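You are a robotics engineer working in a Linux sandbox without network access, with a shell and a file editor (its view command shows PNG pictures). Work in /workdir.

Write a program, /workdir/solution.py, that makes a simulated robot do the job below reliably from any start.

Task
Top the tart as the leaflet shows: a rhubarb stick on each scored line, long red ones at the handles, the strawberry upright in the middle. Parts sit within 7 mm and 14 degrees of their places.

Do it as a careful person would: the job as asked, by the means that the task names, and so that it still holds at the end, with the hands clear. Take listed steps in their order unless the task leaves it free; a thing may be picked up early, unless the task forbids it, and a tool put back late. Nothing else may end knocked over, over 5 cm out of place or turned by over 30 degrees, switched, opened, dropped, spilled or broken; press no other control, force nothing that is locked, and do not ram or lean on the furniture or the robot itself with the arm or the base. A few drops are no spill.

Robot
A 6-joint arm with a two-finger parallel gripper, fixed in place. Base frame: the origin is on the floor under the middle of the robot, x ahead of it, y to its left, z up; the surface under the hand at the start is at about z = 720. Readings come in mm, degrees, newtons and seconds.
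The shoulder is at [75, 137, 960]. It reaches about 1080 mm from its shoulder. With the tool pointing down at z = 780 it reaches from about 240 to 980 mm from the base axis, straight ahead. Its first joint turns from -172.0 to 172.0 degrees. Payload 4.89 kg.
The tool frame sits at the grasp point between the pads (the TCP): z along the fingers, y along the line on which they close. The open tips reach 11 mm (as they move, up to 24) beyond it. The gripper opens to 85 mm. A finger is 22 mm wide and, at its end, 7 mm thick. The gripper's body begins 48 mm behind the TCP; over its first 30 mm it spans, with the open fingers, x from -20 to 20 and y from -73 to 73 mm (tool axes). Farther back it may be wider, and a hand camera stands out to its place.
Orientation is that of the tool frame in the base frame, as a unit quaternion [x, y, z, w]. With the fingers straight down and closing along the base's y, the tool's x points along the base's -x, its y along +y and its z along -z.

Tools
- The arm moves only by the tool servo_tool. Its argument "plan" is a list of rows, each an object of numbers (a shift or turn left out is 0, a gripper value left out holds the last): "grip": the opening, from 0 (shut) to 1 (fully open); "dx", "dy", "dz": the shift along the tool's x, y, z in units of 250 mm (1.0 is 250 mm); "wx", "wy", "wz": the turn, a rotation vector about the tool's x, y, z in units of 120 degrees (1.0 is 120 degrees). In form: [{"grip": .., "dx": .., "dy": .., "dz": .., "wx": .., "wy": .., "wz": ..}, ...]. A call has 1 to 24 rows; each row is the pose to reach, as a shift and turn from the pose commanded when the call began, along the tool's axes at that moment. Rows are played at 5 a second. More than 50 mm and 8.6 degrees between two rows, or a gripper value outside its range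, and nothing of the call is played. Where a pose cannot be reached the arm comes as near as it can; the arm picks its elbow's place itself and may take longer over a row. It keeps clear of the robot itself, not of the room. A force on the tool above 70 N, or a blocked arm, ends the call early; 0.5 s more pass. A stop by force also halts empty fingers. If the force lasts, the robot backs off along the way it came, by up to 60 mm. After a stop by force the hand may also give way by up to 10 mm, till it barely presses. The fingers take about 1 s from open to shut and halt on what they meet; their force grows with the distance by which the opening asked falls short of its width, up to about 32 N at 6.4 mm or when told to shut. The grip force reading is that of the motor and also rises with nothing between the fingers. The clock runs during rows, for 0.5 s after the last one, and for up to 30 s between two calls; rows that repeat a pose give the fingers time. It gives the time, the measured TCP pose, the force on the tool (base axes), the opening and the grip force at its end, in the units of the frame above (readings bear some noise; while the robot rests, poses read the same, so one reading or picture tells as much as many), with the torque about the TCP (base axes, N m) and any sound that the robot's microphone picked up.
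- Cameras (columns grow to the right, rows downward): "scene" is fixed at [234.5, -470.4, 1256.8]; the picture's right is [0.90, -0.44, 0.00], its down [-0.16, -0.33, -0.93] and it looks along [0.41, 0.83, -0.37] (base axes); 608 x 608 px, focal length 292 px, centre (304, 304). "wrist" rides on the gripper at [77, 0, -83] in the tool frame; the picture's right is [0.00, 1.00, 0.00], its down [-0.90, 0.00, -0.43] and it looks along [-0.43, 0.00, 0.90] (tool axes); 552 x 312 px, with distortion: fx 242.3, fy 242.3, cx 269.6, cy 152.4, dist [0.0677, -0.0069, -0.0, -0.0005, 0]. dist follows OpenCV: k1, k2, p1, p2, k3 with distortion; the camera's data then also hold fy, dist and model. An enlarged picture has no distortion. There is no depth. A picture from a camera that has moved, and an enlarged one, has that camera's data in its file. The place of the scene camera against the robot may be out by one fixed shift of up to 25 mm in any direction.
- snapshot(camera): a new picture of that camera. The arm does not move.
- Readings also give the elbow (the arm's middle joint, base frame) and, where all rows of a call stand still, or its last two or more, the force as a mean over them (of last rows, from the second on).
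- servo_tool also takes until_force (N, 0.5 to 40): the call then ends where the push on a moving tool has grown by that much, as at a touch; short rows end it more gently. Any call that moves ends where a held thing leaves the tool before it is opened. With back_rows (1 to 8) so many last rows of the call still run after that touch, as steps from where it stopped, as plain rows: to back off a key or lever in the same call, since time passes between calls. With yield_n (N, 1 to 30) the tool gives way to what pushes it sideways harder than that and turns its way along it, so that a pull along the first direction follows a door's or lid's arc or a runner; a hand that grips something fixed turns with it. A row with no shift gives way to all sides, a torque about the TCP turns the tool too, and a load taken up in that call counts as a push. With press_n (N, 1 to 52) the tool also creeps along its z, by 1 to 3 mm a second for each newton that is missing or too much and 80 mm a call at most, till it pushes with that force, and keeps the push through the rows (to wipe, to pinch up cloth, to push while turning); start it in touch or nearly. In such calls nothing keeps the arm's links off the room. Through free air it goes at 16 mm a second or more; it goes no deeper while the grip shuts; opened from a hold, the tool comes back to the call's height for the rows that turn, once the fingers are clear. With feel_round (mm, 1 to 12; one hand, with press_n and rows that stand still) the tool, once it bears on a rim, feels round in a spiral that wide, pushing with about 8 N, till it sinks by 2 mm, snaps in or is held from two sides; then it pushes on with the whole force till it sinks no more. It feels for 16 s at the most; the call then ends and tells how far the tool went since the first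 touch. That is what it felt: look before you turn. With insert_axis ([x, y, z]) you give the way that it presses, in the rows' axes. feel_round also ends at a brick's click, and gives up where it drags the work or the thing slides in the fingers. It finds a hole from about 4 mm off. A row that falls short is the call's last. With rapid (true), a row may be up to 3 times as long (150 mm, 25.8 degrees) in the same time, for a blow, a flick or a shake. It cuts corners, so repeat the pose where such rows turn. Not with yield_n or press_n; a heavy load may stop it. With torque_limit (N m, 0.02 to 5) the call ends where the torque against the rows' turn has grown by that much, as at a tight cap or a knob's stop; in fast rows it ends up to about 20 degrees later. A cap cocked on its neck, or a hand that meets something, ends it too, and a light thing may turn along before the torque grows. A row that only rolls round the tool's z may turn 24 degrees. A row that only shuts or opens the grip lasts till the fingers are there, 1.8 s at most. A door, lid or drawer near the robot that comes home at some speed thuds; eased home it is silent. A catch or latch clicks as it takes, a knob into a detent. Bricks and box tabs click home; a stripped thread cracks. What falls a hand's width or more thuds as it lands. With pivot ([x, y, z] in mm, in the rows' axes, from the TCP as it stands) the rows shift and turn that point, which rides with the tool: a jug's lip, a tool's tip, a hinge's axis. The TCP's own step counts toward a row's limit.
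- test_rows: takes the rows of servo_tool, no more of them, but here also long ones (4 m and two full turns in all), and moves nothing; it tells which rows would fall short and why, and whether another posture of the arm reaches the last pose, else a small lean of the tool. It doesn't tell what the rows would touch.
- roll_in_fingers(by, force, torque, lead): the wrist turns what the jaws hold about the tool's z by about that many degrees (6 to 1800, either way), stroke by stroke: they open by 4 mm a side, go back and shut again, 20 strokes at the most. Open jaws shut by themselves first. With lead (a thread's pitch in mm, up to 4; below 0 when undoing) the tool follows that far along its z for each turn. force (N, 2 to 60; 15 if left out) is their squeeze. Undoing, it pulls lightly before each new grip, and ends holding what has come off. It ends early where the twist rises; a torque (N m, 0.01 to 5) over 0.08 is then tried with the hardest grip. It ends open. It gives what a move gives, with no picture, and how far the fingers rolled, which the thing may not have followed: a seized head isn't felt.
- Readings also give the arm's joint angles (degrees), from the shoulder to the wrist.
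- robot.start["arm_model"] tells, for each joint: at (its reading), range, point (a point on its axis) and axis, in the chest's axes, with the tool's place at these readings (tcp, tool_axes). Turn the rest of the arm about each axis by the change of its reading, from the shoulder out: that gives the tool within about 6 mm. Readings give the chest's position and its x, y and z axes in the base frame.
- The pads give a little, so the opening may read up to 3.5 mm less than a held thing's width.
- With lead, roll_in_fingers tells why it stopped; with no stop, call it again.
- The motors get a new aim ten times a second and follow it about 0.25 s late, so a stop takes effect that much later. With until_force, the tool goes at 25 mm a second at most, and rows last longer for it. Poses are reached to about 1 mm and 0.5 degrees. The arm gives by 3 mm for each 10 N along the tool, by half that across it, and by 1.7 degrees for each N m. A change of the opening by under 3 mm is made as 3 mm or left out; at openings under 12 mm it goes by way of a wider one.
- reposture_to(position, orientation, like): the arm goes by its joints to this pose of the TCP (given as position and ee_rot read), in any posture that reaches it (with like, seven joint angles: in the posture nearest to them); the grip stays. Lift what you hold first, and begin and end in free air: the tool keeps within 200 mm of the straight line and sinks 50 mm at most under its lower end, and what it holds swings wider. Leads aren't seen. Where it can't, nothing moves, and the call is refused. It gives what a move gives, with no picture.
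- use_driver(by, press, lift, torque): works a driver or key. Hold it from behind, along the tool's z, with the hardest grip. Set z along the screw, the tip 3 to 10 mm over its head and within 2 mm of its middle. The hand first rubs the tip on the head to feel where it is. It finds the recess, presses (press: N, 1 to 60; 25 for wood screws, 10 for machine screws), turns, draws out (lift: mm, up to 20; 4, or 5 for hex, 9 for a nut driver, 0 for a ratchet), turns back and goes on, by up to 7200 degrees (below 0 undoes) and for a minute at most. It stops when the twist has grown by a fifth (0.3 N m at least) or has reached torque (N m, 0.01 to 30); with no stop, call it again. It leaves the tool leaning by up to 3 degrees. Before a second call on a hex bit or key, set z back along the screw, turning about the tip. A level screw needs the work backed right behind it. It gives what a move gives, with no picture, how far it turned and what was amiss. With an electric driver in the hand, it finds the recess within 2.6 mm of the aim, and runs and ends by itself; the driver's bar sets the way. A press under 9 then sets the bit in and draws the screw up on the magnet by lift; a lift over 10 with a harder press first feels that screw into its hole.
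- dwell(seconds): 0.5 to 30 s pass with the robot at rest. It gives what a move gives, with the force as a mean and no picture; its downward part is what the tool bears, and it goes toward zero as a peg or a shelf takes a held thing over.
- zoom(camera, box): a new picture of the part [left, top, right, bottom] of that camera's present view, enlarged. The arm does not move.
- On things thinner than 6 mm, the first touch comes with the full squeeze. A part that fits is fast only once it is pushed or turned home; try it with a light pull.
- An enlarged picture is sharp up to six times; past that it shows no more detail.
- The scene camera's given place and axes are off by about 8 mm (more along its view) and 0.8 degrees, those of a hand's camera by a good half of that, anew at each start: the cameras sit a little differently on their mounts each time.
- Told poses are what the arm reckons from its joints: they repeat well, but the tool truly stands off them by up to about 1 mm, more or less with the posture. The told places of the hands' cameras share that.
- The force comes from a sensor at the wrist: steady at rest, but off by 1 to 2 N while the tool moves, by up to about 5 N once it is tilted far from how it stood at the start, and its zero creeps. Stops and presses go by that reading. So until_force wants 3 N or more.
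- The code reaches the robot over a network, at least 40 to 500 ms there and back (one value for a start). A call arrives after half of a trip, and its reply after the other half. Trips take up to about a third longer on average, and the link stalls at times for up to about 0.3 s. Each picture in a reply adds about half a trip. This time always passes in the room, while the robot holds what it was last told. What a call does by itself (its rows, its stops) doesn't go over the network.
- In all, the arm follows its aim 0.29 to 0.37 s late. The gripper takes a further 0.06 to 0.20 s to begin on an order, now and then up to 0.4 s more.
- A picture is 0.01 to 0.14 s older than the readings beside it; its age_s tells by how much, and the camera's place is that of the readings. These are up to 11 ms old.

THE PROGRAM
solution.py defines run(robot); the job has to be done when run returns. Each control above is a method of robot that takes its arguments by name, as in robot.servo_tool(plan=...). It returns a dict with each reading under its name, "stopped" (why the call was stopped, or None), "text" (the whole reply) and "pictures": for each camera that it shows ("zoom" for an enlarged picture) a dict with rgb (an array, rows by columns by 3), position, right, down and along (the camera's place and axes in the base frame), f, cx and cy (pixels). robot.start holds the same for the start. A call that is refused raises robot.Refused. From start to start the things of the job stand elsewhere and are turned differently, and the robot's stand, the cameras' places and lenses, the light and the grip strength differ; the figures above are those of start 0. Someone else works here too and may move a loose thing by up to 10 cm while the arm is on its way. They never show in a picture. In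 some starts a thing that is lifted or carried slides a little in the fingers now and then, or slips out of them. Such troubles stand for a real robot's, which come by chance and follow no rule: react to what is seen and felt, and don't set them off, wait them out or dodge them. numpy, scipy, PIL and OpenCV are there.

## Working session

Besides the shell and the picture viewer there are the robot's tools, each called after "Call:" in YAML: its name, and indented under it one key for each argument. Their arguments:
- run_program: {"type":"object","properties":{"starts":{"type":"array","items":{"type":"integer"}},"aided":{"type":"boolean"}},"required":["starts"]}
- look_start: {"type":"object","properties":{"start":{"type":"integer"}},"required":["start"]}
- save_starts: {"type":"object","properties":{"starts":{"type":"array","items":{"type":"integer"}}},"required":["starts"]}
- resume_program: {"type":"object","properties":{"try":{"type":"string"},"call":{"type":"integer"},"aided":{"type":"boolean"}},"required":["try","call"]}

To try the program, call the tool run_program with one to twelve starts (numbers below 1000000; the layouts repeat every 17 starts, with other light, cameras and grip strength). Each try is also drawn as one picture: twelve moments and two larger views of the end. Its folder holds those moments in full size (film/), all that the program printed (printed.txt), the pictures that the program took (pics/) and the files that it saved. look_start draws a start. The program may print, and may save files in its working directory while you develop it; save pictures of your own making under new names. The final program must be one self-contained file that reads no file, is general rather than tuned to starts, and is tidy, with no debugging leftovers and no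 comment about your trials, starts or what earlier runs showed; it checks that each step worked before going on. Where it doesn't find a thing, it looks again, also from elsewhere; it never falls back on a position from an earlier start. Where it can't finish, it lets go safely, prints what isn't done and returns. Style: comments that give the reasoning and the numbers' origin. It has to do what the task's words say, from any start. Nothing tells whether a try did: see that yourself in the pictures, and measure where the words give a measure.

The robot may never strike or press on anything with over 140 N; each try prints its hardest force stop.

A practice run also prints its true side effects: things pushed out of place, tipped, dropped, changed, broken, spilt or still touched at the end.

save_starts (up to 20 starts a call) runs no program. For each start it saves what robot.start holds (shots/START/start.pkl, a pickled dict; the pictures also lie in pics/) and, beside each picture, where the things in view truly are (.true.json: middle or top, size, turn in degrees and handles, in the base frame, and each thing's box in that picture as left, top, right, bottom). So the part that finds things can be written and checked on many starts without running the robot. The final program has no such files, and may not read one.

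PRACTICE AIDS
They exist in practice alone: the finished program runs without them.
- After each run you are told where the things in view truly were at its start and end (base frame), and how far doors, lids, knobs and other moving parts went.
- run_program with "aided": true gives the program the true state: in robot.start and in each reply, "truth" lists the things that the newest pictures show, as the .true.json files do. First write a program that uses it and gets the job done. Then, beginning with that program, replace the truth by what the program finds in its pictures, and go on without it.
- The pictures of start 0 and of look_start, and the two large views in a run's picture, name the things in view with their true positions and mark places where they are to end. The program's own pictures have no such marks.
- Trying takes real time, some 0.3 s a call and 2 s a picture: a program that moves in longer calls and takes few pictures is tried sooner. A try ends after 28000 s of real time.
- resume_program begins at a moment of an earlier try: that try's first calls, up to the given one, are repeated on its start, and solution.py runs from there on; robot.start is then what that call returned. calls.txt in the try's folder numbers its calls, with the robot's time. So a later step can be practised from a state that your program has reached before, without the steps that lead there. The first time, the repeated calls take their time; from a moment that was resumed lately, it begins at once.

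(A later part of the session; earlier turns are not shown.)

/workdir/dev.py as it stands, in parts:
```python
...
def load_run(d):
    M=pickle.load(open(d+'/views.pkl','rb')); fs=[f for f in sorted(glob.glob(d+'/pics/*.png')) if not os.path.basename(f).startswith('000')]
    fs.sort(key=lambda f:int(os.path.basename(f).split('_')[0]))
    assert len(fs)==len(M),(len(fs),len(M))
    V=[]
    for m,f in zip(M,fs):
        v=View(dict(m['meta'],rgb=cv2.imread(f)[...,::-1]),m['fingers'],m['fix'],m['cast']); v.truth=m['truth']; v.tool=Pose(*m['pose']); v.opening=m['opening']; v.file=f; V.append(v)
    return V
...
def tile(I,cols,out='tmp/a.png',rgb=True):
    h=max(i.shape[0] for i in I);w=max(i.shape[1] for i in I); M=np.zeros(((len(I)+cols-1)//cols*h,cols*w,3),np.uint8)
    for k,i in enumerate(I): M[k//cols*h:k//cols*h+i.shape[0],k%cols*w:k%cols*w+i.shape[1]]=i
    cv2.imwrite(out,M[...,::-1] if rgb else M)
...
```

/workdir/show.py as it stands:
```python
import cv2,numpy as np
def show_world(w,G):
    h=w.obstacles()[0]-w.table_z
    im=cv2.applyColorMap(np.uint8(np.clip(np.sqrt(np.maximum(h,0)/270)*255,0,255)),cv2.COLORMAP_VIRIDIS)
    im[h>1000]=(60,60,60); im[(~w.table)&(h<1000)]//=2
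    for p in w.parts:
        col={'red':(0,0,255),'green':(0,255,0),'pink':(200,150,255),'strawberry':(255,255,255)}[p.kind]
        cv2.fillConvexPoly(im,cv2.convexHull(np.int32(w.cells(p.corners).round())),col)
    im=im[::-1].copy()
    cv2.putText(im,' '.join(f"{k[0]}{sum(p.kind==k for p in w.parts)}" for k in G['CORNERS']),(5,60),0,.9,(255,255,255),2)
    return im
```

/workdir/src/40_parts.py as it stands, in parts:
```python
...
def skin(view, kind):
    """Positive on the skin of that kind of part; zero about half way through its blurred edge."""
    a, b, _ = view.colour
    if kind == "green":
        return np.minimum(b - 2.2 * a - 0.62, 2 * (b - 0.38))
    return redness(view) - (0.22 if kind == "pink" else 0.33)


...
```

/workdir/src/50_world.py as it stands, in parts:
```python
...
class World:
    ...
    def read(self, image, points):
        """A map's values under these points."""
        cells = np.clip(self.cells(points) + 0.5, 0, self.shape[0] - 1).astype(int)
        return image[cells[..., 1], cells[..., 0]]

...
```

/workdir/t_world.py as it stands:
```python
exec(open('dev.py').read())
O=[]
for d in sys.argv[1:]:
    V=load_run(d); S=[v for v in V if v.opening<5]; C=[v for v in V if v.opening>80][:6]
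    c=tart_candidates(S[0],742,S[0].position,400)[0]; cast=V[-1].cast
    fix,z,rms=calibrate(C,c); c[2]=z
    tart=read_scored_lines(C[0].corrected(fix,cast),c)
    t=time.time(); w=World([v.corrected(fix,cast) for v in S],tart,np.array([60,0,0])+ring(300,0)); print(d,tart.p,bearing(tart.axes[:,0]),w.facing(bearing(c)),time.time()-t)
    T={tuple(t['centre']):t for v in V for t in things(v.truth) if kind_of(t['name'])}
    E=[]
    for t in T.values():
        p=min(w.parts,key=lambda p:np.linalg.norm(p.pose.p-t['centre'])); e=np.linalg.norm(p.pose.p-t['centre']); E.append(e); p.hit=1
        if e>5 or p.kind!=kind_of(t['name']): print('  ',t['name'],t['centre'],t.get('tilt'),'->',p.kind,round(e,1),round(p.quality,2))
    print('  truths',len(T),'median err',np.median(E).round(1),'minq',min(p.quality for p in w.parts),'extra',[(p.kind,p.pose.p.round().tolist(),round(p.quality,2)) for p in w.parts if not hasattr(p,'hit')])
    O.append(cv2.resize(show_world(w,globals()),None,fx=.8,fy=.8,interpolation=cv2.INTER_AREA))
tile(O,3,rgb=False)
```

Call:
run_program:
  starts: [4]
  aided: true

```text
start 4: the program ran to its end; ended at 997 s after 488 calls; force stops 0; side effects: none; picture: runs/010_start4/film.png
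truly, at the start (base frame, mm): long red rhubarb stick middle [444.0, 777.0, 736.0], turned 107.0 degrees; long green rhubarb stick middle [154.0, 751.0, 728.0], turned 42.0 degrees; long red rhubarb stick middle [534.0, 320.0, 736.0], turned 13.0 degrees; long green rhubarb stick middle [396.0, 825.0, 736.0], turned 33.0 degrees; long green rhubarb stick middle [714.0, 303.0, 736.0], turned -44.0 degrees; long red rhubarb stick middle [673.0, 385.0, 736.0], turned 94.0 degrees; long green rhubarb stick middle [315.0, 813.0, 736.0], turned 75.0 degrees; long red rhubarb stick middle [673.0, 269.0, 736.0], turned 91.0 degrees; long green rhubarb stick middle [614.0, 309.0, 736.0], turned 58.0 degrees; long red rhubarb stick middle [396.0, 709.0, 736.0], turned -81.0 degrees; long green rhubarb stick middle [772.0, 448.0, 736.0], turned -45.0 degrees; short pink rhubarb stick middle [317.0, 672.0, 736.0], turned 175.0 degrees; short pink rhubarb stick middle [609.0, 402.0, 736.0], turned 20.0 degrees; short pink rhubarb stick middle [759.0, 522.0, 734.0], turned -137.0 degrees; short pink rhubarb stick middle [840.0, 414.0, 736.0], turned 46.0 degrees; short pink rhubarb stick middle [280.0, 744.0, 736.0], turned -172.0 degrees
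truly, at the end (base frame, mm): long red rhubarb stick middle [451.0, 564.0, 750.0], turned -165.0 degrees; long green rhubarb stick middle [154.0, 751.0, 728.0], turned 42.0 degrees; long red rhubarb stick middle [509.0, 507.0, 750.0], turned 75.0 degrees; long green rhubarb stick middle [609.0, 565.0, 750.0], turned -15.0 degrees; long red rhubarb stick middle [551.0, 667.0, 750.0], turned 76.0 degrees; long green rhubarb stick middle [588.0, 645.0, 750.0], turned 45.0 degrees; long red rhubarb stick middle [588.0, 528.0, 750.0], turned 135.0 degrees; long green rhubarb stick middle [450.0, 608.0, 750.0], turned -15.0 degrees; long red rhubarb stick middle [611.0, 607.0, 750.0], turned -165.0 degrees; long green rhubarb stick middle [472.0, 528.0, 750.0], turned 45.0 degrees; long red rhubarb stick middle [472.0, 644.0, 750.0], turned -45.0 degrees; long green rhubarb stick middle [551.0, 506.0, 750.0], turned -75.0 degrees; short pink rhubarb stick middle [494.0, 595.0, 750.0], turned 165.0 degrees; short pink rhubarb stick middle [505.0, 560.0, 750.0], turned 45.0 degrees; short pink rhubarb stick middle [540.0, 550.0, 750.0], turned 106.0 degrees; short pink rhubarb stick middle [566.0, 576.0, 750.0], turned -15.0 degrees
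not done: [('pink', 330), ('green', 330)]
clock 996.8 calls 488 views 182 cpu 191
```

```bash
cd /workdir; cat $(ls -d runs/* | tail -1)/log.txt | cut -c1-200
```

```text
[5s c2 v0]   text: clock: 4.6 | position: [533.6, 621.5, 1058.3] | ee_rot: [-0.42, 0.899, -0.063, -0.111] | force: [-0.6, -0.4, -1.2] | moment: [0.06, -0.04, 0.02] | opening: 0.0 | grip_force: 23.9 | 
[5s c3 v1]   no route to [ 499.5  555.8 1001.5]
[5s c3 v1]   no route to [ 465.  526. 1004.]
[5s c3 v1]   no route to [502.  558.  929.5]
[5s c3 v1]   no route to [ 537.4  588.5 1001.5]
[5s c3 v1]   no route to [ 508.7  535.5 1001.5]
[5s c3 v1]   no route to [ 480.4  567.2 1001.5]
[5s c3 v1]   no route to [430.7 496.4 998.5]
[5s c3 v1]   no route to [476.9 536.3 933.7]
[5s c3 v1]   no route to [ 502.9  558.7 1004. ]
[5s c3 v1]   no route to [539.8 590.7 929.5]
[5s c3 v1]   no route to [ 463.3  530.9 1004. ]
[5s c3 v1]   no route to [ 469.2  523.  1004. ]
[5s c3 v1]   no route to [511.9 535.9 929.5]
[5s c3 v1]   no route to [481.2 570.4 929.5]
[5s c3 v1]   no route to [ 546.5  568.2 1001.5]
[5s c3 v1]   no route to [ 518.2  599.9 1001.5]
[5s c3 v1]   no route to [468.5 529.1 998.5]
[5s c3 v1]   no route to [514.7 569.  933.7]
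[5s c3 v1]   no route to [ 540.7  591.4 1004. ]
[5s c3 v1]   no route to [418.2 526.3 998.5]
[5s c3 v1]   no route to [458.1 479.  998.5]
[5s c3 v1]   no route to [478.9 532.5 933.7]
[5s c3 v1]   no route to [473.  538.2 933.7]
[5s c3 v1]   no route to [ 501.1  563.6 1004. ]
[5s c3 v1]   no route to [ 507.1  555.7 1004. ]
[5s c3 v1]   no route to [549.7 568.6 929.5]
[5s c3 v1]   no route to [519.  603.1 929.5]
[5s c3 v1]   no route to [435.4 500.5 985.2]
[5s c3 v1]   no route to [ 584.4  600.9 1001.5]
[5s c3 v1]   no route to [489.4 547.1 932. ]
[5s c3 v1]   no route to [506.4 561.7 998.5]
[5s c3 v1]   no route to [552.5 601.7 933.7]
[5s c3 v1]   no route to [374.7 521.9 985.2]
[5s c3 v1]   no route to [456.  559.  998.5]
[5s c3 v1]   no route to [495.9 511.7 998.5]
[5s c3 v1]   no route to [516.7 565.2 933.7]
[5s c3 v1]   no route to [510.9 570.9 933.7]
[5s c3 v1]   no route to [ 539.   596.3 1004. ]
[5s c3 v1]   no route to [ 544.9  588.4 1004. ]
[5s c3 v1]   no route to [473.3 533.2 985.2]
[5s c3 v1]   no route to [527.3 579.8 932. ]
[5s c3 v1]   no route to [412.5 554.5 985.2]
[5s c3 v1]   no route to [485.2 469.3 985.2]
[5s c3 v1]   no route to [483.5 561.8 932. ]
[5s c3 v1]   no route to [502.7 538.5 932. ]
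[5s c3 v1]   no route to [493.9 591.7 998.5]
[5s c3 v1]   no route to [533.8 544.4 998.5]
[5s c3 v1]   no route to [554.6 597.9 933.7]
[5s c3 v1]   no route to [548.7 603.6 933.7]
[5s c3 v1]   no route to [502.6 558.5 924.5]
[5s c3 v1]   no route to [451.1 558.5 924.5]
[5s c3 v1]   no route to [450.4 587.2 985.2]
[5s c3 v1]   no route to [523.1 502.  985.2]
[5s c3 v1]   no route to [521.3 594.5 932. ]
[5s c3 v1]   no route to [540.5 571.2 932. ]
[5s c3 v1]   no route to [488.9 591.2 924.5]
[5s c3 v1]   no route to [532.5 539.6 924.5]
[5s c3 v1]   no route to [ 340.6  709.3 1001.5]
[5s c3 v1]   no route to [ 306.1  679.5 1004. ]
[5s c3 v1]   no route to [343.  711.4 929.5]
[5s c3 v1]   no route to [ 386.8  690.  1001.5]
[5s c3 v1]   no route to [ 349.8  688.9 1001.5]
[5s c3 v1]   no route to [ 321.5  720.7 1001.5]
[5s c3 v1]   no route to [271.8 649.8 998.5]
[5s c3 v1]   no route to [317.9 689.7 933.7]
[5s c3 v1]   no route to [ 352.2  660.2 1004. ]
[5s c3 v1]   no route to [389.2 692.2 929.5]
[5s c3 v1]   no route to [ 432.9  670.8 1001.5]
[5s c3 v1]   no route to [ 304.4  684.3 1004. ]
[5s c3 v1]   no route to [ 310.3  676.4 1004. ]
[5s c3 v1]   no route to [353.  689.3 929.5]
[5s c3 v1]   no route to [322.2 723.8 929.5]
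[5s c3 v1]   no route to [238.7 621.2 985.2]
[5s c3 v1]   no route to [ 395.9  669.7 1001.5]
[5s c3 v1]   no route to [ 367.6  701.4 1001.5]
[5s c3 v1]   no route to [292.6 667.9 932. ]
[5s c3 v1]   no route to [317.9 630.6 998.5]
[5s c3 v1]   no route to [364.1 670.5 933.7]
[5s c3 v1]   no route to [ 398.4  641.  1004. ]
[5s c3 v1]   no route to [435.3 672.9 929.5]
[5s c3 v1]   no route to [259.2 679.7 998.5]
[5s c3 v1]   no route to [299.2 632.5 998.5]
[5s c3 v1]   no route to [320.  685.9 933.7]
[5s c3 v1]   no route to [314.1 691.6 933.7]
[5s c3 v1]   no route to [ 350.5  665.1 1004. ]
[5s c3 v1]   no route to [ 356.4  657.2 1004. ]
[5s c3 v1]   no route to [268.  646.6 924.5]
[5s c3 v1]   no route to [399.1 670.1 929.5]
[5s c3 v1]   no route to [368.4 704.6 929.5]
[5s c3 v1]   no route to [284.8 602.  985.2]
[5s c3 v1]   no route to [ 442.1  650.5 1001.5]
[5s c3 v1]   no route to [ 413.8  682.2 1001.5]
[5s c3 v1]   no route to [338.8 648.7 932. ]
[5s c3 v1]   no route to [364.1 611.3 998.5]
[5s c3 v1]   no route to [410.2 651.3 933.7]
[5s c3 v1]   no route to [288.5 590.1 985.2]
[5s c3 v1]   no route to [286.7 682.6 932. ]
[5s c3 v1]   no route to [305.9 659.3 932. ]
[5s c3 v1]   no route to [305.4 660.5 998.5]
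[5s c3 v1]   no route to [345.3 613.2 998.5]
[5s c3 v1]   no route to [366.1 666.7 933.7]
[5s c3 v1]   no route to [360.2 672.4 933.7]
[5s c3 v1]   no route to [ 396.7  645.9 1004. ]
[5s c3 v1]   no route to [ 402.6  638.  1004. ]
[5s c3 v1]   no route to [314.1 627.4 924.5]
[5s c3 v1]   no route to [445.3 650.8 929.5]
[5s c3 v1]   no route to [414.5 685.3 929.5]
[74s c27 v13] calibrated [-0.1  2.5  3.4] [0.26, 0.14, -0.35] 0.19 6 tart [530.6 585.6 742.2] 134.99058141375048
[74s c27 v13] parts {'strawberry': 1, 'pink': 6, 'red': 6, 'green': 6}
[74s c27 v13] slot strawberry 0 try 1 part strawberry [425.  434.  734.7] 0.76
[94s c29 v14]   fit strawberry 1 0.98 [426.1 428.7 743.3] y5 p0 r1 
[97s c31 v15]   fit strawberry 2 0.63 [424.8 434.1 734.1] y11 p-6 r-6 
[97s c31 v15]   plan final 0.4 w 27 47 lean 8 in hand [ 0.   0.  12.3] goal [530.6 585.6 756.7] y15 p0 r0
[105s c34 v15]   gripped 26.9 4.8 width 27.0 [-0.4, 0.2, 0.0]
[108s c37 v16]   in hand 0.63 [-0.9 -0.2  0.1] [-0.  -0.6  0. ] 
[114s c38 v16]   stopped: stopped in row 23: the force on the tool changed by as much as was asked; the commanded pose now lies on the r [530.4, 584.4, 768.7]
[114s c38 v16]   touch True [ 0.1  0.  -0.4]
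[117s c41 v17]   check strawberry 0 0.9 off 1.7 2.4 
[117s c41 v17] slot pink 30 try 1 part pink [318.8 672.  736.1] 0.86
[120s c43 v18]   fit pink 1 1.03 [317.9 671.8 736.1] y-5 p0 r0 | TRUE d[-0.9  0.2 -0.1] dyaw 0 tilt 0
[123s c45 v19]   fit pink 2 0.96 [317.8 671.6 736.1] y-5 p0 r0 | TRUE d[-0.8  0.4 -0.1] dyaw 0 tilt 0
[123s c45 v19]   plan final 2.0 w 16 28 lean 20 in hand [-7.   0.  18.5] goal [494.9 595.2 750.1] y-15 p0 r0
[128s c47 v19]   gripped 15.0 17.9 width 15.6 [-1.8, 0.8, 1.3]
[133s c50 v20]   in hand 0.33 [-3.1  0.1 -0.1] [ 0.  -0.2 -0. ] | TRUE d[-0.3  0.3  0.7] dyaw -0 tilt 1
[138s c51 v20]   stopped: stopped in row 21: the force on the tool changed by as much as was asked; the commanded pose now lies on the r [494.1, 595.0, 770.6]
[138s c51 v20]   touch True [-0.5 -0.3  0.7]
[141s c54 v21]   check pink 30 0.93 off 0.9 0.6 | TRUE d[-0.7  0.7 -0.1] dyaw -1 tilt 0
[141s c54 v21] slot pink 90 try 1 part pink [608.7 400.4 736.1] 0.89
[144s c56 v22]   fit pink 1 0.89 [610.4 400.  735.4] y23 p5 r96 | TRUE d[-1.4  2.   0.6] dyaw -3 tilt 0
[147s c58 v23]   fit pink 2 0.88 [609.5 400.6 736.1] y20 p-0 r0 | TRUE d[-0.5  1.4 -0.1] dyaw 0 tilt 0
[147s c58 v23]   plan final 0.6 w 16 28 lean 0 in hand [-7.   0.  18.5] goal [504.4 559.5 750.1] y45 p0 r0
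[155s c60 v23]   gripped 15.0 15.4 width 15.6 [-0.5, 0.4, 0.4]
[158s c63 v24]   in hand 0.59 [-0.2 -0.4  0.1] [0.  0.9 0. ] | TRUE d[-0.9  0.1 -0.3] dyaw 0 tilt 0
[164s c64 v24]   stopped: stopped in row 23: the force on the tool changed by as much as was asked; the commanded pose now lies on the r [499.8, 554.2, 768.6]
[164s c64 v24]   touch True [ 0.5 -0.2 -0.1]
[167s c67 v25]   check pink 90 0.99 off 1.0 0.1 | TRUE d[-0.1  1.3 -0.1] dyaw 0 tilt 0
[167s c67 v25] slot pink 150 try 1 part pink [765.1 521.2 728.1] 0.7
[172s c69 v26]   fit pink 1 0.8 [758.  519.9 736. ] y42 p-27 r-3 | TRUE d[ 1.   2.1 -2. ] dyaw 1 tilt 25
[178s c71 v27]   fit pink 2 0.85 [758.9 520.1 734.8] y43 p-27 r-2 | TRUE d[ 0.1  1.9 -0.8] dyaw 0 tilt 25
[178s c71 v27]   plan final 2.8 w 16 28 lean 2 in hand [ 7.   0.  22.8] goal [540.2 549.9 750.1] y-75 p0 r0
[185s c73 v27]   gripped 15.0 16.6 width 15.6 [-0.8, 0.1, 0.5]
[191s c76 v28]   in hand 0.59 [-0.4 -0.7  0.1] [-0.   0.7 -0.1] | TRUE d[ 0.4 -0.8  0.6] dyaw 1 tilt 2
[196s c77 v28]   stopped: stopped in row 21: the force on the tool changed by as much as was asked; the commanded pose now lies on the r [539.0, 554.6, 774.7]
[196s c77 v28]   touch True [-0.   0.5  1.2]
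[200s c80 v29]   check pink 150 0.83 off 0.4 0.8 | TRUE d[ 0.2  0.3 -0.1] dyaw 0 tilt 0
[200s c80 v29] slot pink 210 try 1 part pink [842.1 413.2 736.1] 0.88
[206s c82 v30]   fit pink 1 0.93 [841.4 412.8 734.8] y47 p3 r91 | TRUE d[-1.4  1.2  1.2] dyaw -1 tilt 0
[211s c84 v31]   fit pink 2 0.96 [840.4 413.1 736.1] y46 p0 r0 | TRUE d[-0.4  0.9 -0.1] dyaw 0 tilt 0
[211s c84 v31]   plan stage 12.0 w 32 44 lean 30 in hand [ 4.   0.  25.4] goal [704.6 449.6 736.1] y60 p0 r0
[217s c86 v31]   gripped 31.1 14.2 width 32.0 [0.0, -1.8, -1.9]
[221s c89 v32]   in hand 0.86 [-0.3  0.3  0.2] [0.  0.3 0. ] | TRUE d[-1.3  0.1  0.3] dyaw 0 tilt 0
[226s c90 v32]   stopped: stopped in row 22: the force on the tool changed by as much as was asked; the commanded pose now lies on the r [690.3, 456.9, 756.5]
[226s c90 v32]   touch True [-0.5 -0.7  0.1]
[229s c92 v32] slot pink 210 try 2 part pink [704.6 449.6 736.1] 0.89
[234s c94 v33]   fit pink 1 0.97 [704.  448.5 736.1] y60 p0 r0 | TRUE d[-1.   1.5 -0.1] dyaw -1 tilt 0
[236s c96 v34]   fit pink 2 0.96 [703.7 448.5 736.1] y60 p0 r0 | TRUE d[-0.7  1.5 -0.1] dyaw -1 tilt 0
[236s c96 v34]   plan final 0.4 w 16 28 lean 0 in hand [ 3.5  0.  18.5] goal [566.3 576.1 750.1] y-15 p0 r0
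[242s c98 v34]   gripped 15.0 14.9 width 15.6 [-0.9, 0.0, 1.0]
[248s c101 v35]   in hand 0.59 [-0.1 -0.6  0.1] [ 0.   0.7 -0. ] | TRUE d[0.4 0.4 0.5] dyaw -0 tilt 0
[253s c102 v35]   stopped: stopped in row 23: the force on the tool changed by as much as was asked; the commanded pose now lies on the r [569.3, 574.8, 768.6]
[253s c102 v35]   touch True [-0.3 -0.4 -0.1]
[256s c105 v36]   check pink 210 1.03 off 1.5 0.2 | TRUE d[ 0.2  1.3 -0.1] dyaw -0 tilt 0
[256s c105 v36] slot pink 270 try 1 part pink [280.8 743.6 736.1] 0.88
[259s c107 v37]   fit pink 1 0.94 [280.3 743.5 736.1] y8 p0 r-0 | TRUE d[ 213.7 -148.5   13.9] dyaw -23 tilt 0
[262s c109 v38]   fit pink 2 0.92 [280.1 743.4 736.1] y8 p0 r-0 | TRUE d[ 213.9 -148.4   13.9] dyaw -23 tilt 0
[262s c109 v38]   plan final 1.2 w 16 28 lean 10 in hand [-0.   0.  20.7] goal [556.8 611.8 750.1] y45 p0 r0
[268s c111 v38]   gripped 15.0 17.6 width 15.6 [-1.0, 0.5, 0.5]
[272s c114 v39]   in hand 0.59 [-0.4 -0.1  0.1] [ 0.   0.2 -0.1] | TRUE d[ 10.4 -31.6  44.9] dyaw -60 tilt 0
[278s c115 v39]   stopped: stopped in row 23: the force on the tool changed by as much as was asked; the commanded pose now lies on the r [559.2, 614.0, 770.9]
[278s c115 v39]   touch True [ 0.1 -0.1  0.3]
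[281s c118 v40]   check pink 270 0.93 off 0.3 0.7 | TRUE d[  9.  -35.9  -0.1] dyaw -61 tilt 0
[281s c118 v40] slot pink 330 try 1 part pink [859.2 410.3 728.1] 0.81
[472s c220 v91] slot red 0 try 1 part red [395.1 712.2 728.1] 0.81
[476s c222 v92]   fit red 1 0.99 [396.6 707.7 736.1] y98 p0 r0 | TRUE d[-0.6  1.3 -0.1] dyaw 1 tilt 0
[479s c224 v93]   fit red 2 0.95 [396.7 707.7 736.1] y99 p-0 r0 | TRUE d[-0.7  1.3 -0.1] dyaw 0 tilt 0
[479s c224 v93]   plan final 0.1 w 18 30 lean 0 in hand [ 0.  -0.  18.4] goal [472.3 644.  750.1] y135 p0 r0
[484s c226 v93]   gripped 17.8 16.1 width 18.5 [-0.8, 0.2, 0.4]
[488s c229 v94]   in hand 0.57 [-0.9  0.5 -0. ] [-0.  -0.2 -0. ] | TRUE d[-0.9 -0.5 -2. ] dyaw 0 tilt 0
[494s c230 v94]   stopped: stopped in row 24: the force on the tool changed by as much as was asked; the commanded pose now lies on the r [472.9, 643.7, 766.7]
[494s c230 v94]   touch True [ 0.   0.3 -1.8]
[497s c233 v95]   check red 0 0.89 off 0.7 0.3 | TRUE d[-0.1  0.7 -0.1] dyaw 0 tilt 0
[497s c233 v95] slot red 60 try 1 part red [444.4 775.7 736.1] 0.86
[501s c235 v96]   fit red 1 1.03 [444.7 776.7 736.1] y107 p0 r-0 | TRUE d[-0.7  0.3 -0.1] dyaw 0 tilt 0
[504s c237 v97]   fit red 2 0.96 [444.7 776.5 736.1] y107 p-0 r-0 | TRUE d[-0.7  0.5 -0.1] dyaw 0 tilt 0
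[504s c237 v97]   plan final 1.3 w 18 30 lean 10 in hand [ 0.   0.  20.6] goal [450.9 564.3 750.1] y-165 p0 r0
[510s c239 v97]   gripped 17.8 17.0 width 18.5 [-1.4, 0.6, 1.5]
[516s c242 v98]   in hand 0.62 [-0.7  0.4  0.2] [-0.   1.5 -0. ] | TRUE d[-1.4 -0.4  0.4] dyaw -0 tilt 0
[521s c243 v98]   stopped: stopped in row 22: the force on the tool changed by as much as was asked; the commanded pose now lies on the r [456.0, 564.7, 770.7]
[521s c243 v98]   touch True [ 0.9 -0.7  0.2]
[524s c246 v99]   check red 60 0.96 off 1.2 0.6 | TRUE d[-0.5  0.7 -0.1] dyaw -1 tilt 0
[524s c246 v99] slot red 120 try 1 part red [533.9 319.3 736.1] 0.86
[532s c249 v100]   fit red 1 1.03 [534.1 319.  736.1] y13 p0 r0 | TRUE d[-0.1  1.  -0.1] dyaw 0 tilt 0
[534s c251 v101]   fit red 2 0.95 [533.9 318.9 736.1] y13 p-0 r0 | TRUE d[ 0.1  1.1 -0.1] dyaw 0 tilt 0
[534s c251 v101]   plan final 0.1 w 18 30 lean 0 in hand [ 0.   0.  18.4] goal [509.2 506.  750.1] y75 p0 r0
[541s c253 v101]   gripped 17.8 17.6 width 18.5 [-0.9, 0.0, 0.8]
[546s c256 v102]   in hand 0.46 [ 1.1 -0.2  0.1] [ 0.  -0.2  0. ] | TRUE d[-0.1  0.8 -0.3] dyaw -0 tilt 1
[551s c257 v102]   stopped: stopped in row 23: the force on the tool changed by as much as was asked; the commanded pose now lies on the r [509.5, 507.5, 767.8]
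[551s c257 v102]   touch True [-0.   0.5 -0.8]
[554s c260 v103]   check red 120 0.89 off 0.2 0.2 | TRUE d[-0.3  0.9 -0.1] dyaw -0 tilt 0
[554s c260 v103] slot red 180 try 1 part red [673.8 383.3 736.1] 0.87
[557s c262 v104]   fit red 1 1.02 [673.4 383.9 736.1] y94 p0 r0 | TRUE d[-0.4  1.1 -0.1] dyaw -0 tilt 0
[559s c264 v105]   fit red 2 0.96 [673.3 383.7 736.1] y94 p-0 r-0 | TRUE d[-0.3  1.3 -0.1] dyaw -0 tilt 0
[559s c264 v105]   plan final 0.1 w 18 30 lean 0 in hand [ 0.   0.  18.4] goal [588.9 527.3 750.1] y135 p0 r0
[566s c266 v105]   gripped 17.8 17.3 width 18.5 [-0.4, -0.5, 0.2]
[570s c269 v106]   in hand 0.44 [-0.3  0.5  0.1] [-0.  -0.5  0. ] | TRUE d[-1.1 -0.  -0.9] dyaw 0 tilt 1
[575s c270 v106]   stopped: stopped in row 23: the force on the tool changed by as much as was asked; the commanded pose now lies on the r [588.8, 527.4, 768.0]
[575s c270 v106]   touch True [-0.4  0.3 -0.6]
[578s c273 v107]   check red 180 0.9 off 0.2 0.0 | TRUE d[-0.7  0.8 -0.1] dyaw 0 tilt 0
[578s c273 v107] slot red 240 try 1 part red [673.6 266.4 736.1] 0.81
[581s c275 v108]   fit red 1 0.96 [673.5 267.6 736.1] y91 p0 r-0 | TRUE d[-0.5  1.4 -0.1] dyaw 0 tilt 0
[584s c277 v109]   fit red 2 1.0 [673.5 267.4 736.1] y91 p0 r-0 | TRUE d[-0.5  1.6 -0.1] dyaw 0 tilt 0
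[584s c277 v109]   plan final 2.9 w 18 30 lean 30 in hand [-8.   0.  18.4] goal [610.3 607.  750.1] y-165 p0 r0
[591s c279 v109]   gripped 17.8 17.6 width 18.5 [-0.4, -2.1, -3.0]
[597s c282 v110]   in hand 0.59 [-1.8  0.4 -0.1] [-0.  -0.4  0. ] | TRUE d[-0.2 -0.4 -1.4] dyaw 0 tilt 3
[602s c283 v110]   stopped: stopped in row 24: the force on the tool changed by as much as was asked; the commanded pose now lies on the r [610.1, 606.5, 768.8]
[602s c283 v110]   touch True [ 0.5 -0.3 -2.1]
[606s c286 v111]   check red 240 1.04 off 1.4 0.0 | TRUE d[-0.6  0.5 -0.1] dyaw 0 tilt 0
[606s c286 v111] slot red 300 try 1 part red [378.5 891.9 736.1] 0.87
[611s c288 v112]   fit red 1 0.9 [378.2 891.  736.1] y84 p-0 r0 | TRUE d[-1.2  1.  -0.1] dyaw -0 tilt 0
[615s c290 v113]   fit red 2 0.89 [378.2 890.8 736.1] y84 p-0 r0 | TRUE d[-1.2  1.2 -0.1] dyaw -0 tilt 0
[615s c290 v113]   plan final 1.2 w 18 30 lean 10 in hand [-0.   0.  20.6] goal [552.  665.3 750.1] y75 p0 r0
[622s c292 v113]   gripped 17.8 17.7 width 18.5 [-1.1, 0.3, 1.2]
[624s c293 v113]   stopped: stopped in row 5: the held thing left the tool; the commanded pose is now the measured one [378.5, 886.8, 800.4]
[626s c295 v114] slot red 300 try 2 part red [379.5 890.6 736.1] 0.81
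[632s c297 v115]   fit red 1 0.95 [378.6 889.3 736.1] y79 p-0 r0 | TRUE d[-0.6  0.7 -0.1] dyaw -0 tilt 0
[635s c299 v116]   fit red 2 0.91 [378.6 889.2 736.1] y79 p-0 r0 | TRUE d[-0.6  0.8 -0.1] dyaw -0 tilt 0
[635s c299 v116]   plan final 1.1 w 18 30 lean 10 in hand [ 0.   0.  20.6] goal [552.  665.3 750.1] y75 p0 r0
[641s c301 v116]   gripped 18.5 15.8 width 18.5 [-1.3, 0.5, 1.4]
[645s c304 v117]   in hand 0.59 [ 0.9 -0.   0.1] [ 0.   1.2 -0. ] | TRUE d[-0.5  0.3  0.3] dyaw 1 tilt 0
[651s c305 v117]   stopped: stopped in row 23: the force on the tool changed by as much as was asked; the commanded pose now lies on the r [550.6, 662.9, 770.7]
[651s c305 v117]   touch True [-0.6  0.2  0. ]
[654s c308 v118]   check red 300 0.89 off 0.7 0.7 | TRUE d[-0.9  1.  -0.1] dyaw 0 tilt 0
[654s c308 v118] slot green 30 try 1 part green [316.1 812.1 736.1] 0.86
[657s c310 v119]   fit green 1 0.99 [315.8 812.4 736.1] y74 p0 r0 | TRUE d[-0.8  0.6 -0.1] dyaw 1 tilt 0
[659s c312 v120]   fit green 2 0.92 [315.8 812.2 736.1] y74 p-0 r0 | TRUE d[-0.8  0.8 -0.1] dyaw 1 tilt 0
[659s c312 v120]   plan final 0.6 w 18 30 lean 0 in hand [-0.   0.  20.6] goal [450.9 607.  750.1] y-15 p0 r0
[666s c314 v120]   gripped 17.8 17.1 width 18.5 [-0.9, -0.6, 0.3]
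[672s c317 v121]   in hand 0.61 [ 0.4 -0.6  0.2] [ 0.  1. -0.] | TRUE d[0.8 0.4 0.4] dyaw -0 tilt 1
[677s c318 v121]   stopped: stopped in row 21: the force on the tool changed by as much as was asked; the commanded pose now lies on the r [451.4, 607.6, 771.0]
[677s c318 v121]   touch True [0.1 0.7 0.1]
[680s c321 v122]   check green 30 0.92 off 0.5 0.2 | TRUE d[-0.8  1.5 -0.1] dyaw -0 tilt 0
[680s c321 v122] slot green 90 try 1 part green [615.  308.2 736.1] 0.82
[684s c323 v123]   fit green 1 0.93 [614.9 308.2 736.1] y58 p0 r-0 | TRUE d[-0.9  0.8 -0.1] dyaw -0 tilt 0
[687s c325 v124]   fit green 2 0.89 [614.5 308.8 732.4] y58 p1 r-76 | TRUE d[-0.5  0.2  3.6] dyaw -0 tilt 0
[692s c327 v125]   fit green 3 0.9 [614.5 307.6 736.1] y58 p0 r-0 | TRUE d[-0.5  1.4 -0.1] dyaw -0 tilt 0
[697s c329 v126]   fit green 4 0.88 [614.6 307.5 736.1] y58 p0 r-0 | TRUE d[-0.6  1.5 -0.1] dyaw -0 tilt 0
[697s c329 v126]   plan final 1.2 w 18 30 lean 10 in hand [-0.  -0.  20.6] goal [472.2 527.3 750.1] y45 p0 r0
[704s c331 v126]   gripped 17.8 17.5 width 18.5 [-0.8, -1.2, -0.7]
[709s c334 v127]   in hand 0.64 [-1.6 -0.3 -0. ] [-0.  -0.5  0. ] | TRUE d[-1.7  0.9 -1.9] dyaw -0 tilt 1
[714s c335 v127]   stopped: stopped in row 24: the force on the tool changed by as much as was asked; the commanded pose now lies on the r [473.6, 528.8, 769.1]
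[714s c335 v127]   touch True [-0.   0.1 -1.5]
[718s c338 v128]   check green 90 0.94 off 0.8 0.3 | TRUE d[-0.6  1.4 -0.1] dyaw -0 tilt 0
[718s c338 v128] slot green 150 try 1 part green [772.8 446.8 736.1] 0.8
[722s c340 v129]   fit green 1 1.02 [772.1 447.3 736.1] y135 p0 r0 | TRUE d[-0.1  0.7 -0.1] dyaw -0 tilt 0
[724s c342 v130]   fit green 2 0.92 [772.1 447.2 736.1] y135 p0 r0 | TRUE d[-0.1  0.8 -0.1] dyaw -0 tilt 0
[724s c342 v130]   plan final 2.1 w 18 30 lean 20 in hand [-8.   0.  18.4] goal [551.9 505.9 750.1] y105 p0 r0
[732s c344 v130]   gripped 18.5 17.4 width 18.5 [-0.1, -1.7, -1.8]
[735s c347 v131]   in hand 0.7 [-1.3  0.5  0.1] [ 0.   0.3 -0. ] | TRUE d[-1.7 -0.1 -1.6] dyaw -0 tilt 0
[741s c348 v131]   stopped: stopped in row 24: the force on the tool changed by as much as was asked; the commanded pose now lies on the r [552.4, 502.5, 768.8]
[741s c348 v131]   touch True [-0.2 -1.1 -1.9]
[744s c351 v132]   check green 150 0.94 off 1.5 0.1 | TRUE d[-0.   1.3 -0.1] dyaw 0 tilt 0
[744s c351 v132] slot green 210 try 1 part green [714.1 302.2 736.1] 0.81
[753s c354 v133]   fit green 1 0.85 [722.4 297.4 726.2] y137 p7 r4 | TRUE d[-8.4  5.6  9.8] dyaw -1 tilt 0
[753s c354 v133]   no plan
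[759s c356 v134] slot green 210 try 2 part green [397.5 824.5 736.1] 0.86
[765s c358 v135]   fit green 1 1.02 [397.1 824.  736.1] y33 p-0 r-0 | TRUE d[-1.1  1.  -0.1] dyaw 0 tilt 0
[767s c360 v136]   fit green 2 0.88 [397.2 823.7 736.1] y33 p-0 r0 | TRUE d[-1.2  1.3 -0.1] dyaw 0 tilt 0
[767s c360 v136]   plan final 0.5 w 18 30 lean 0 in hand [-0.   0.  20.6] goal [610.3 564.3 750.1] y-15 p0 r0
[775s c362 v136]   gripped 17.8 16.7 width 18.5 [-0.4, -0.4, 0.4]
[779s c365 v137]   in hand 0.53 [-0.3 -0.7  0.2] [ 0.   1.2 -0. ] | TRUE d[-0.4  0.1  0.3] dyaw 0 tilt 1
[784s c366 v137]   stopped: stopped in row 21: the force on the tool changed by as much as was asked; the commanded pose now lies on the r [609.2, 564.4, 771.2]
[784s c366 v137]   touch True [-0.8  0.1  0.3]
[787s c369 v138]   check green 210 0.88 off 4.5 12.2 | TRUE d[-3.8  2.9  1.5] dyaw 0 tilt 0
[787s c369 v138] slot green 210 try 3 part green [613.8 562.1 748.5] 0.87
[791s c371 v139]   fit green 1 0.94 [609.  562.1 752.4] y166 p2 r2 | TRUE d[ 1.   2.9 -2.4] dyaw -1 tilt 0
[794s c373 v140]   fit green 2 0.89 [609.6 563.2 750.1] y165 p-0 r0 | TRUE d[ 0.4  1.8 -0.1] dyaw 0 tilt 0
[794s c373 v140]   plan final 0.4 w 18 30 lean 0 in hand [ 0.   0.  20.6] goal [610.3 564.3 750.1] y165 p0 r0
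[802s c375 v140]   gripped 17.8 17.7 width 18.5 [-0.7, -0.5, 0.1]
[804s c378 v141]   in hand 0.54 [ 0.6 -0.6  0.2] [0.  1.2 0. ] | TRUE d[0.6 0.9 0.1] dyaw 0 tilt 0
[809s c379 v141]   stopped: stopped in row 21: the force on the tool changed by as much as was asked; the commanded pose now lies on the r [610.6, 564.3, 770.8]
[809s c379 v141]   touch True [-0.3  0.2 -0.1]
[812s c382 v142]   check green 210 0.88 off 4.4 12.9 | TRUE d[-4.   2.7  1.1] dyaw 0 tilt 0
[812s c382 v142] slot green 210 try 4 part green [614.  562.3 748.9] 0.86
[815s c384 v143]   fit green 1 0.93 [609.3 562.5 752.3] y166 p2 r3 | TRUE d[ 0.7  2.5 -2.3] dyaw -1 tilt 0
[818s c386 v144]   fit green 2 0.85 [609.6 563.4 750.9] y165 p-1 r10 | TRUE d[ 0.4  1.6 -0.9] dyaw 0 tilt 0
[818s c386 v144]   plan final 1.7 w 18 30 lean 14 in hand [ 0.  -0.  22.7] goal [610.3 564.3 750.1] y165 p0 r0
[825s c388 v144]   gripped 18.5 16.9 width 18.5 [-0.9, -0.6, 0.1]
[828s c391 v145]   in hand 0.47 [ 2.6 -0.7  0. ] [-0.  -0.4  0. ] | TRUE d[0.4 0.7 1.6] dyaw -1 tilt 10
[833s c392 v145]   stopped: stopped in row 19: the force on the tool changed by as much as was asked; the commanded pose now lies on the r [616.8, 562.1, 774.8]
[833s c392 v145]   touch True [-0.1 -0.4  2.8]
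[834s c393 v145]   stopped: stopped in row 4: the force on the tool changed by as much as was asked; the commanded pose now lies on the ro [616.9, 562.2, 774.8]
[834s c393 v145]   touch again True [ 0.  -0.3  2.8]
[837s c396 v146]   check green 210 0.92 off 7.8 15.1 | TRUE d[-3.2  3.2  5.4] dyaw 0 tilt 0
[837s c396 v146] slot green 210 try 5 part green [615.2 561.8 744.6] 0.87
[841s c398 v147]   fit green 1 0.81 [616.2 562.7 751.3] y161 p15 r9 | TRUE d[-4.2  2.3 -1.3] dyaw 3 tilt 0
[845s c400 v148]   fit green 2 0.84 [613.  563.  750.1] y164 p0 r-0 | TRUE d[-1.   2.  -0.1] dyaw 0 tilt 0
[848s c402 v149]   fit green 3 0.85 [612.9 563.  750.1] y164 p0 r-0 | TRUE d[-0.9  2.  -0.1] dyaw 0 tilt 0
[848s c402 v149]   plan final 0.4 w 18 30 lean 0 in hand [ 0.  -0.  20.6] goal [610.3 564.3 750.1] y165 p0 r0
[855s c404 v149]   gripped 17.8 17.1 width 18.5 [-0.7, -0.4, 3.1]
[858s c407 v150]   in hand 0.54 [ 0.7 -0.7  0.2] [0.  1.3 0. ] | TRUE d[1.5 0.9 0.8] dyaw 0 tilt 1
[863s c408 v150]   stopped: stopped in row 22: the force on the tool changed by as much as was asked; the commanded pose now lies on the r [610.3, 564.3, 771.2]
[863s c408 v150]   touch True [-0.6  0.2  0.3]
[866s c411 v151]   check green 210 0.89 off 3.9 13.0 | TRUE d[-4.4  2.9  0.7] dyaw 0 tilt 0
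[866s c411 v151] slot green 210 try 6 part green [613.4 562.1 749.3] 0.78
[869s c413 v152]   fit green 1 0.95 [609.3 562.6 752.5] y166 p3 r3 | TRUE d[-0.3  2.4 -2.5] dyaw -1 tilt 0
[872s c415 v153]   fit green 2 0.83 [609.3 563.4 751.3] y165 p0 r10 | TRUE d[-0.3  1.6 -1.3] dyaw 0 tilt 0
[872s c415 v153]   plan final 1.7 w 18 30 lean 14 in hand [-0.  -0.  22.7] goal [610.3 564.3 750.1] y165 p0 r0
[879s c417 v153]   gripped 18.5 17.6 width 18.5 [-1.1, -0.6, -0.2]
[882s c420 v154]   in hand 0.4 [-3.1 -0.2  0. ] [-0.  -0.3  0. ] | TRUE d[0.4 0.6 1.5] dyaw -2 tilt 10
[887s c421 v154]   stopped: stopped in row 20: the force on the tool changed by as much as was asked; the commanded pose now lies on the r [614.5, 563.1, 774.7]
[887s c421 v154]   touch True [ 0.5 -0.2  2.2]
[890s c424 v155]   check green 210 0.93 off 7.5 13.8 | TRUE d[-3.8  2.8  6.5] dyaw 0 tilt 0
[890s c424 v155] slot green 210 try 7 part green [613.8 563.2 743.5] 0.87
[893s c426 v156]   fit green 1 0.83 [610.9 563.6 750.1] y162 p-0 r-0 | TRUE d[-0.9  2.4 -0.1] dyaw -0 tilt 0
[897s c428 v157]   fit green 2 0.85 [610.8 563.7 750.1] y162 p0 r-0 | TRUE d[-0.8  2.3 -0.1] dyaw 0 tilt 0
[897s c428 v157]   plan final 0.4 w 18 30 lean 0 in hand [ 0.  -0.  20.6] goal [610.3 564.3 750.1] y165 p0 r0
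[904s c430 v157]   gripped 17.8 17.0 width 18.5 [-0.5, -0.9, 0.3]
[906s c433 v158]   in hand 0.52 [-0.2 -0.9  0.1] [ 0.   1.2 -0. ] | TRUE d[ 0.   0.7 -0.1] dyaw 0 tilt 1
[911s c434 v158]   stopped: stopped in row 21: the force on the tool changed by as much as was asked; the commanded pose now lies on the r [609.3, 564.5, 771.1]
[911s c434 v158]   touch True [-0.8  0.2  0.3]
[914s c437 v159]   check green 210 0.88 off 1.0 0.2 | TRUE d[-0.8  1.6 -0.1] dyaw 0 tilt 0
[914s c437 v159] slot green 270 try 1 part green [153.7 750.1 728.1] 0.85
[919s c439 v160]   fit green 1 0.98 [154.2 750.5 728.1] y42 p0 r-0 | TRUE d[-0.2  0.5 -0.1] dyaw 0 tilt 0
[919s c439 v160]   no plan
[921s c441 v161] slot green 270 try 2 part green [714.4 301.  736.1] 0.86
[926s c443 v162]   fit green 1 0.9 [714.6 301.  736.1] y136 p0 r-0 | TRUE d[-0.6  2.  -0.1] dyaw -0 tilt 0
[930s c445 v163]   fit green 2 0.85 [714.3 301.  736.1] y136 p0 r-0 | TRUE d[-0.3  2.  -0.1] dyaw 0 tilt 0
[930s c445 v163]   plan final 2.2 w 18 30 lean 20 in hand [ 8.  -0.  18.4] goal [588.9 644.  750.1] y-135 p0 r0
[937s c447 v163]   gripped 17.8 15.9 width 18.5 [0.0, -1.5, -1.3]
[942s c450 v164]   in hand 0.62 [ 1.5 -0.5  0.1] [-0.   0.4 -0. ] | TRUE d[ 1.   0.3 -0.6] dyaw -0 tilt 1
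[948s c451 v164]   stopped: stopped in row 24: the force on the tool changed by as much as was asked; the commanded pose now lies on the r [590.5, 645.9, 770.5]
[948s c451 v164]   touch True [-0.3  0.1 -0.2]
[951s c454 v165]   check green 270 0.87 off 0.4 0.2 | TRUE d[-1.3  1.3 -0.1] dyaw -0 tilt 0
[951s c454 v165] slot green 330 try 1 part green [153.8 750.8 728.1] 0.79
[955s c456 v166]   fit green 1 0.96 [154.2 750.5 728.1] y42 p-0 r-0 | TRUE d[-0.2  0.5 -0.1] dyaw 0 tilt 0
[955s c456 v166]   no plan
[958s c458 v167] slot green 330 try 2 part green [153.9 751.4 728.1] 0.76
[960s c460 v168]   fit green 1 0.96 [153.9 750.6 728.1] y42 p-0 r-0 | TRUE d[ 0.1  0.4 -0.1] dyaw 0 tilt 0
[960s c460 v168]   no plan
[963s c462 v169] slot green 330 try 3 part green [154.7 751.1 728.1] 0.78
[966s c464 v170]   fit green 1 0.96 [154.1 750.4 728.1] y42 p-0 r-0 | TRUE d[-0.1  0.6 -0.1] dyaw 0 tilt 0
[966s c464 v170]   no plan
[968s c466 v171] slot green 330 try 4 part green [154.1 751.1 728.1] 0.78
[971s c468 v172]   fit green 1 0.97 [154.2 750.3 728.1] y42 p0 r-0 | TRUE d[-0.2  0.7 -0.1] dyaw 0 tilt 0
[971s c468 v172]   no plan
[973s c470 v173] slot green 330 try 5 part green [154.7 751.  728.1] 0.81
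[976s c472 v174]   fit green 1 0.95 [154.4 750.2 728.1] y42 p-0 r-0 | TRUE d[-0.4  0.8 -0.1] dyaw 0 tilt 0
[976s c472 v174]   no plan
[978s c474 v175] slot green 330 try 6 part green [154.6 751.2 728.1] 0.79
[981s c476 v176]   fit green 1 0.99 [154.5 750.5 728.1] y42 p0 r-0 | TRUE d[-0.5  0.5 -0.1] dyaw 0 tilt 0
[981s c476 v176]   no plan
[983s c478 v177] slot green 330 try 7 part green [154.2 751.2 728.1] 0.77
[986s c480 v178]   fit green 1 0.99 [154.3 750.5 728.1] y42 p0 r-0 | TRUE d[-0.3  0.5 -0.1] dyaw 0 tilt 0
[986s c480 v178]   no plan
[988s c482 v179] slot green 330 try 8 part green [154.2 751.1 728.1] 0.75
[991s c484 v180]   fit green 1 0.96 [154.3 750.3 728.1] y42 p0 r-0 | TRUE d[-0.3  0.7 -0.1] dyaw 0 tilt 0
[991s c484 v180]   no plan
```

```bash
cd /workdir && cat > t1.py <<'E'
exec(open('dev.py').read())
V=load_run('runs/010_start4')
print(open('runs/010_start4/calls.txt').read()[:700])
I=[]
for i,k in ((137,'green'),(138,'green'),(122,'green'),(41,'pink'),(159,'green'),(19,'pink'),(93,'red'),(15,'strawberry')):
    v=V[i]; im=v.rgb.copy(); c=cv2.findContours((skin(v,k)>0).astype('u1'),cv2.RETR_LIST,cv2.CHAIN_APPROX_NONE)[0]; cv2.drawContours(im,c,-1,(0,255,255),1); I.append(im)
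I.append(V[-1].rgb)
tile(I,3)
E
python3 t1.py; python3 t_world.py runs/010_start4 2>&1 | tail -3
```

```text
1 1.3 s servo_tool
2 4.6 s servo_tool
3 4.7 s snapshot
4 19.4 s servo_tool
5 19.5 s snapshot
6 21.8 s servo_tool
7 21.9 s snapshot
8 24.1 s servo_tool
9 24.2 s snapshot
10 33.7 s servo_tool
11 33.8 s snapshot
12 37.4 s servo_tool
13 37.5 s snapshot
14 41.0 s servo_tool
15 41.1 s snapshot
16 57.8 s servo_tool
17 57.9 s snapshot
18 60.2 s servo_tool
19 60.3 s snapshot
20 64.1 s servo_tool
21 64.2 s snapshot
22 67.3 s servo_tool
23 67.4 s snapshot
24 69.7 s servo_tool
25 69.8 s snapshot
26 73.6 s servo_tool
27 73.7 s snapshot
28 94.0 s servo_tool
29 94.1 s zoom
30 96.7 s servo_tool
31 96.8 s zoom
32 101.8 s servo_tool
33 103.4 s servo_tool
34 104.6 s servo_tool
35 106.2 s servo_tool
36 108.2 s 
   long green rhubarb stick [588.0, 644.0, 792.0] 1 -> pink 61.3 0.91
   long green rhubarb stick [588.0, 645.0, 750.0] 0 -> pink 45.5 0.91
  truths 58 median err 2.8 minq 0.57154936 extra [('pink', [859.0, 410.0, 728.0], np.float32(0.81)), ('strawberry', [425.0, 434.0, 735.0], np.float32(0.76)), ('pink', [1126.0, -202.0, 728.0], np.float32(0.57)), ('strawberry', [530.0, 586.0, 757.0], np.float32(0.64)), ('pink', [1167.0, -122.0, 728.0], np.float32(0.65))]
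```

```bash
cd /workdir && python3 t1.py >/dev/null
```

```text
(no output)
```

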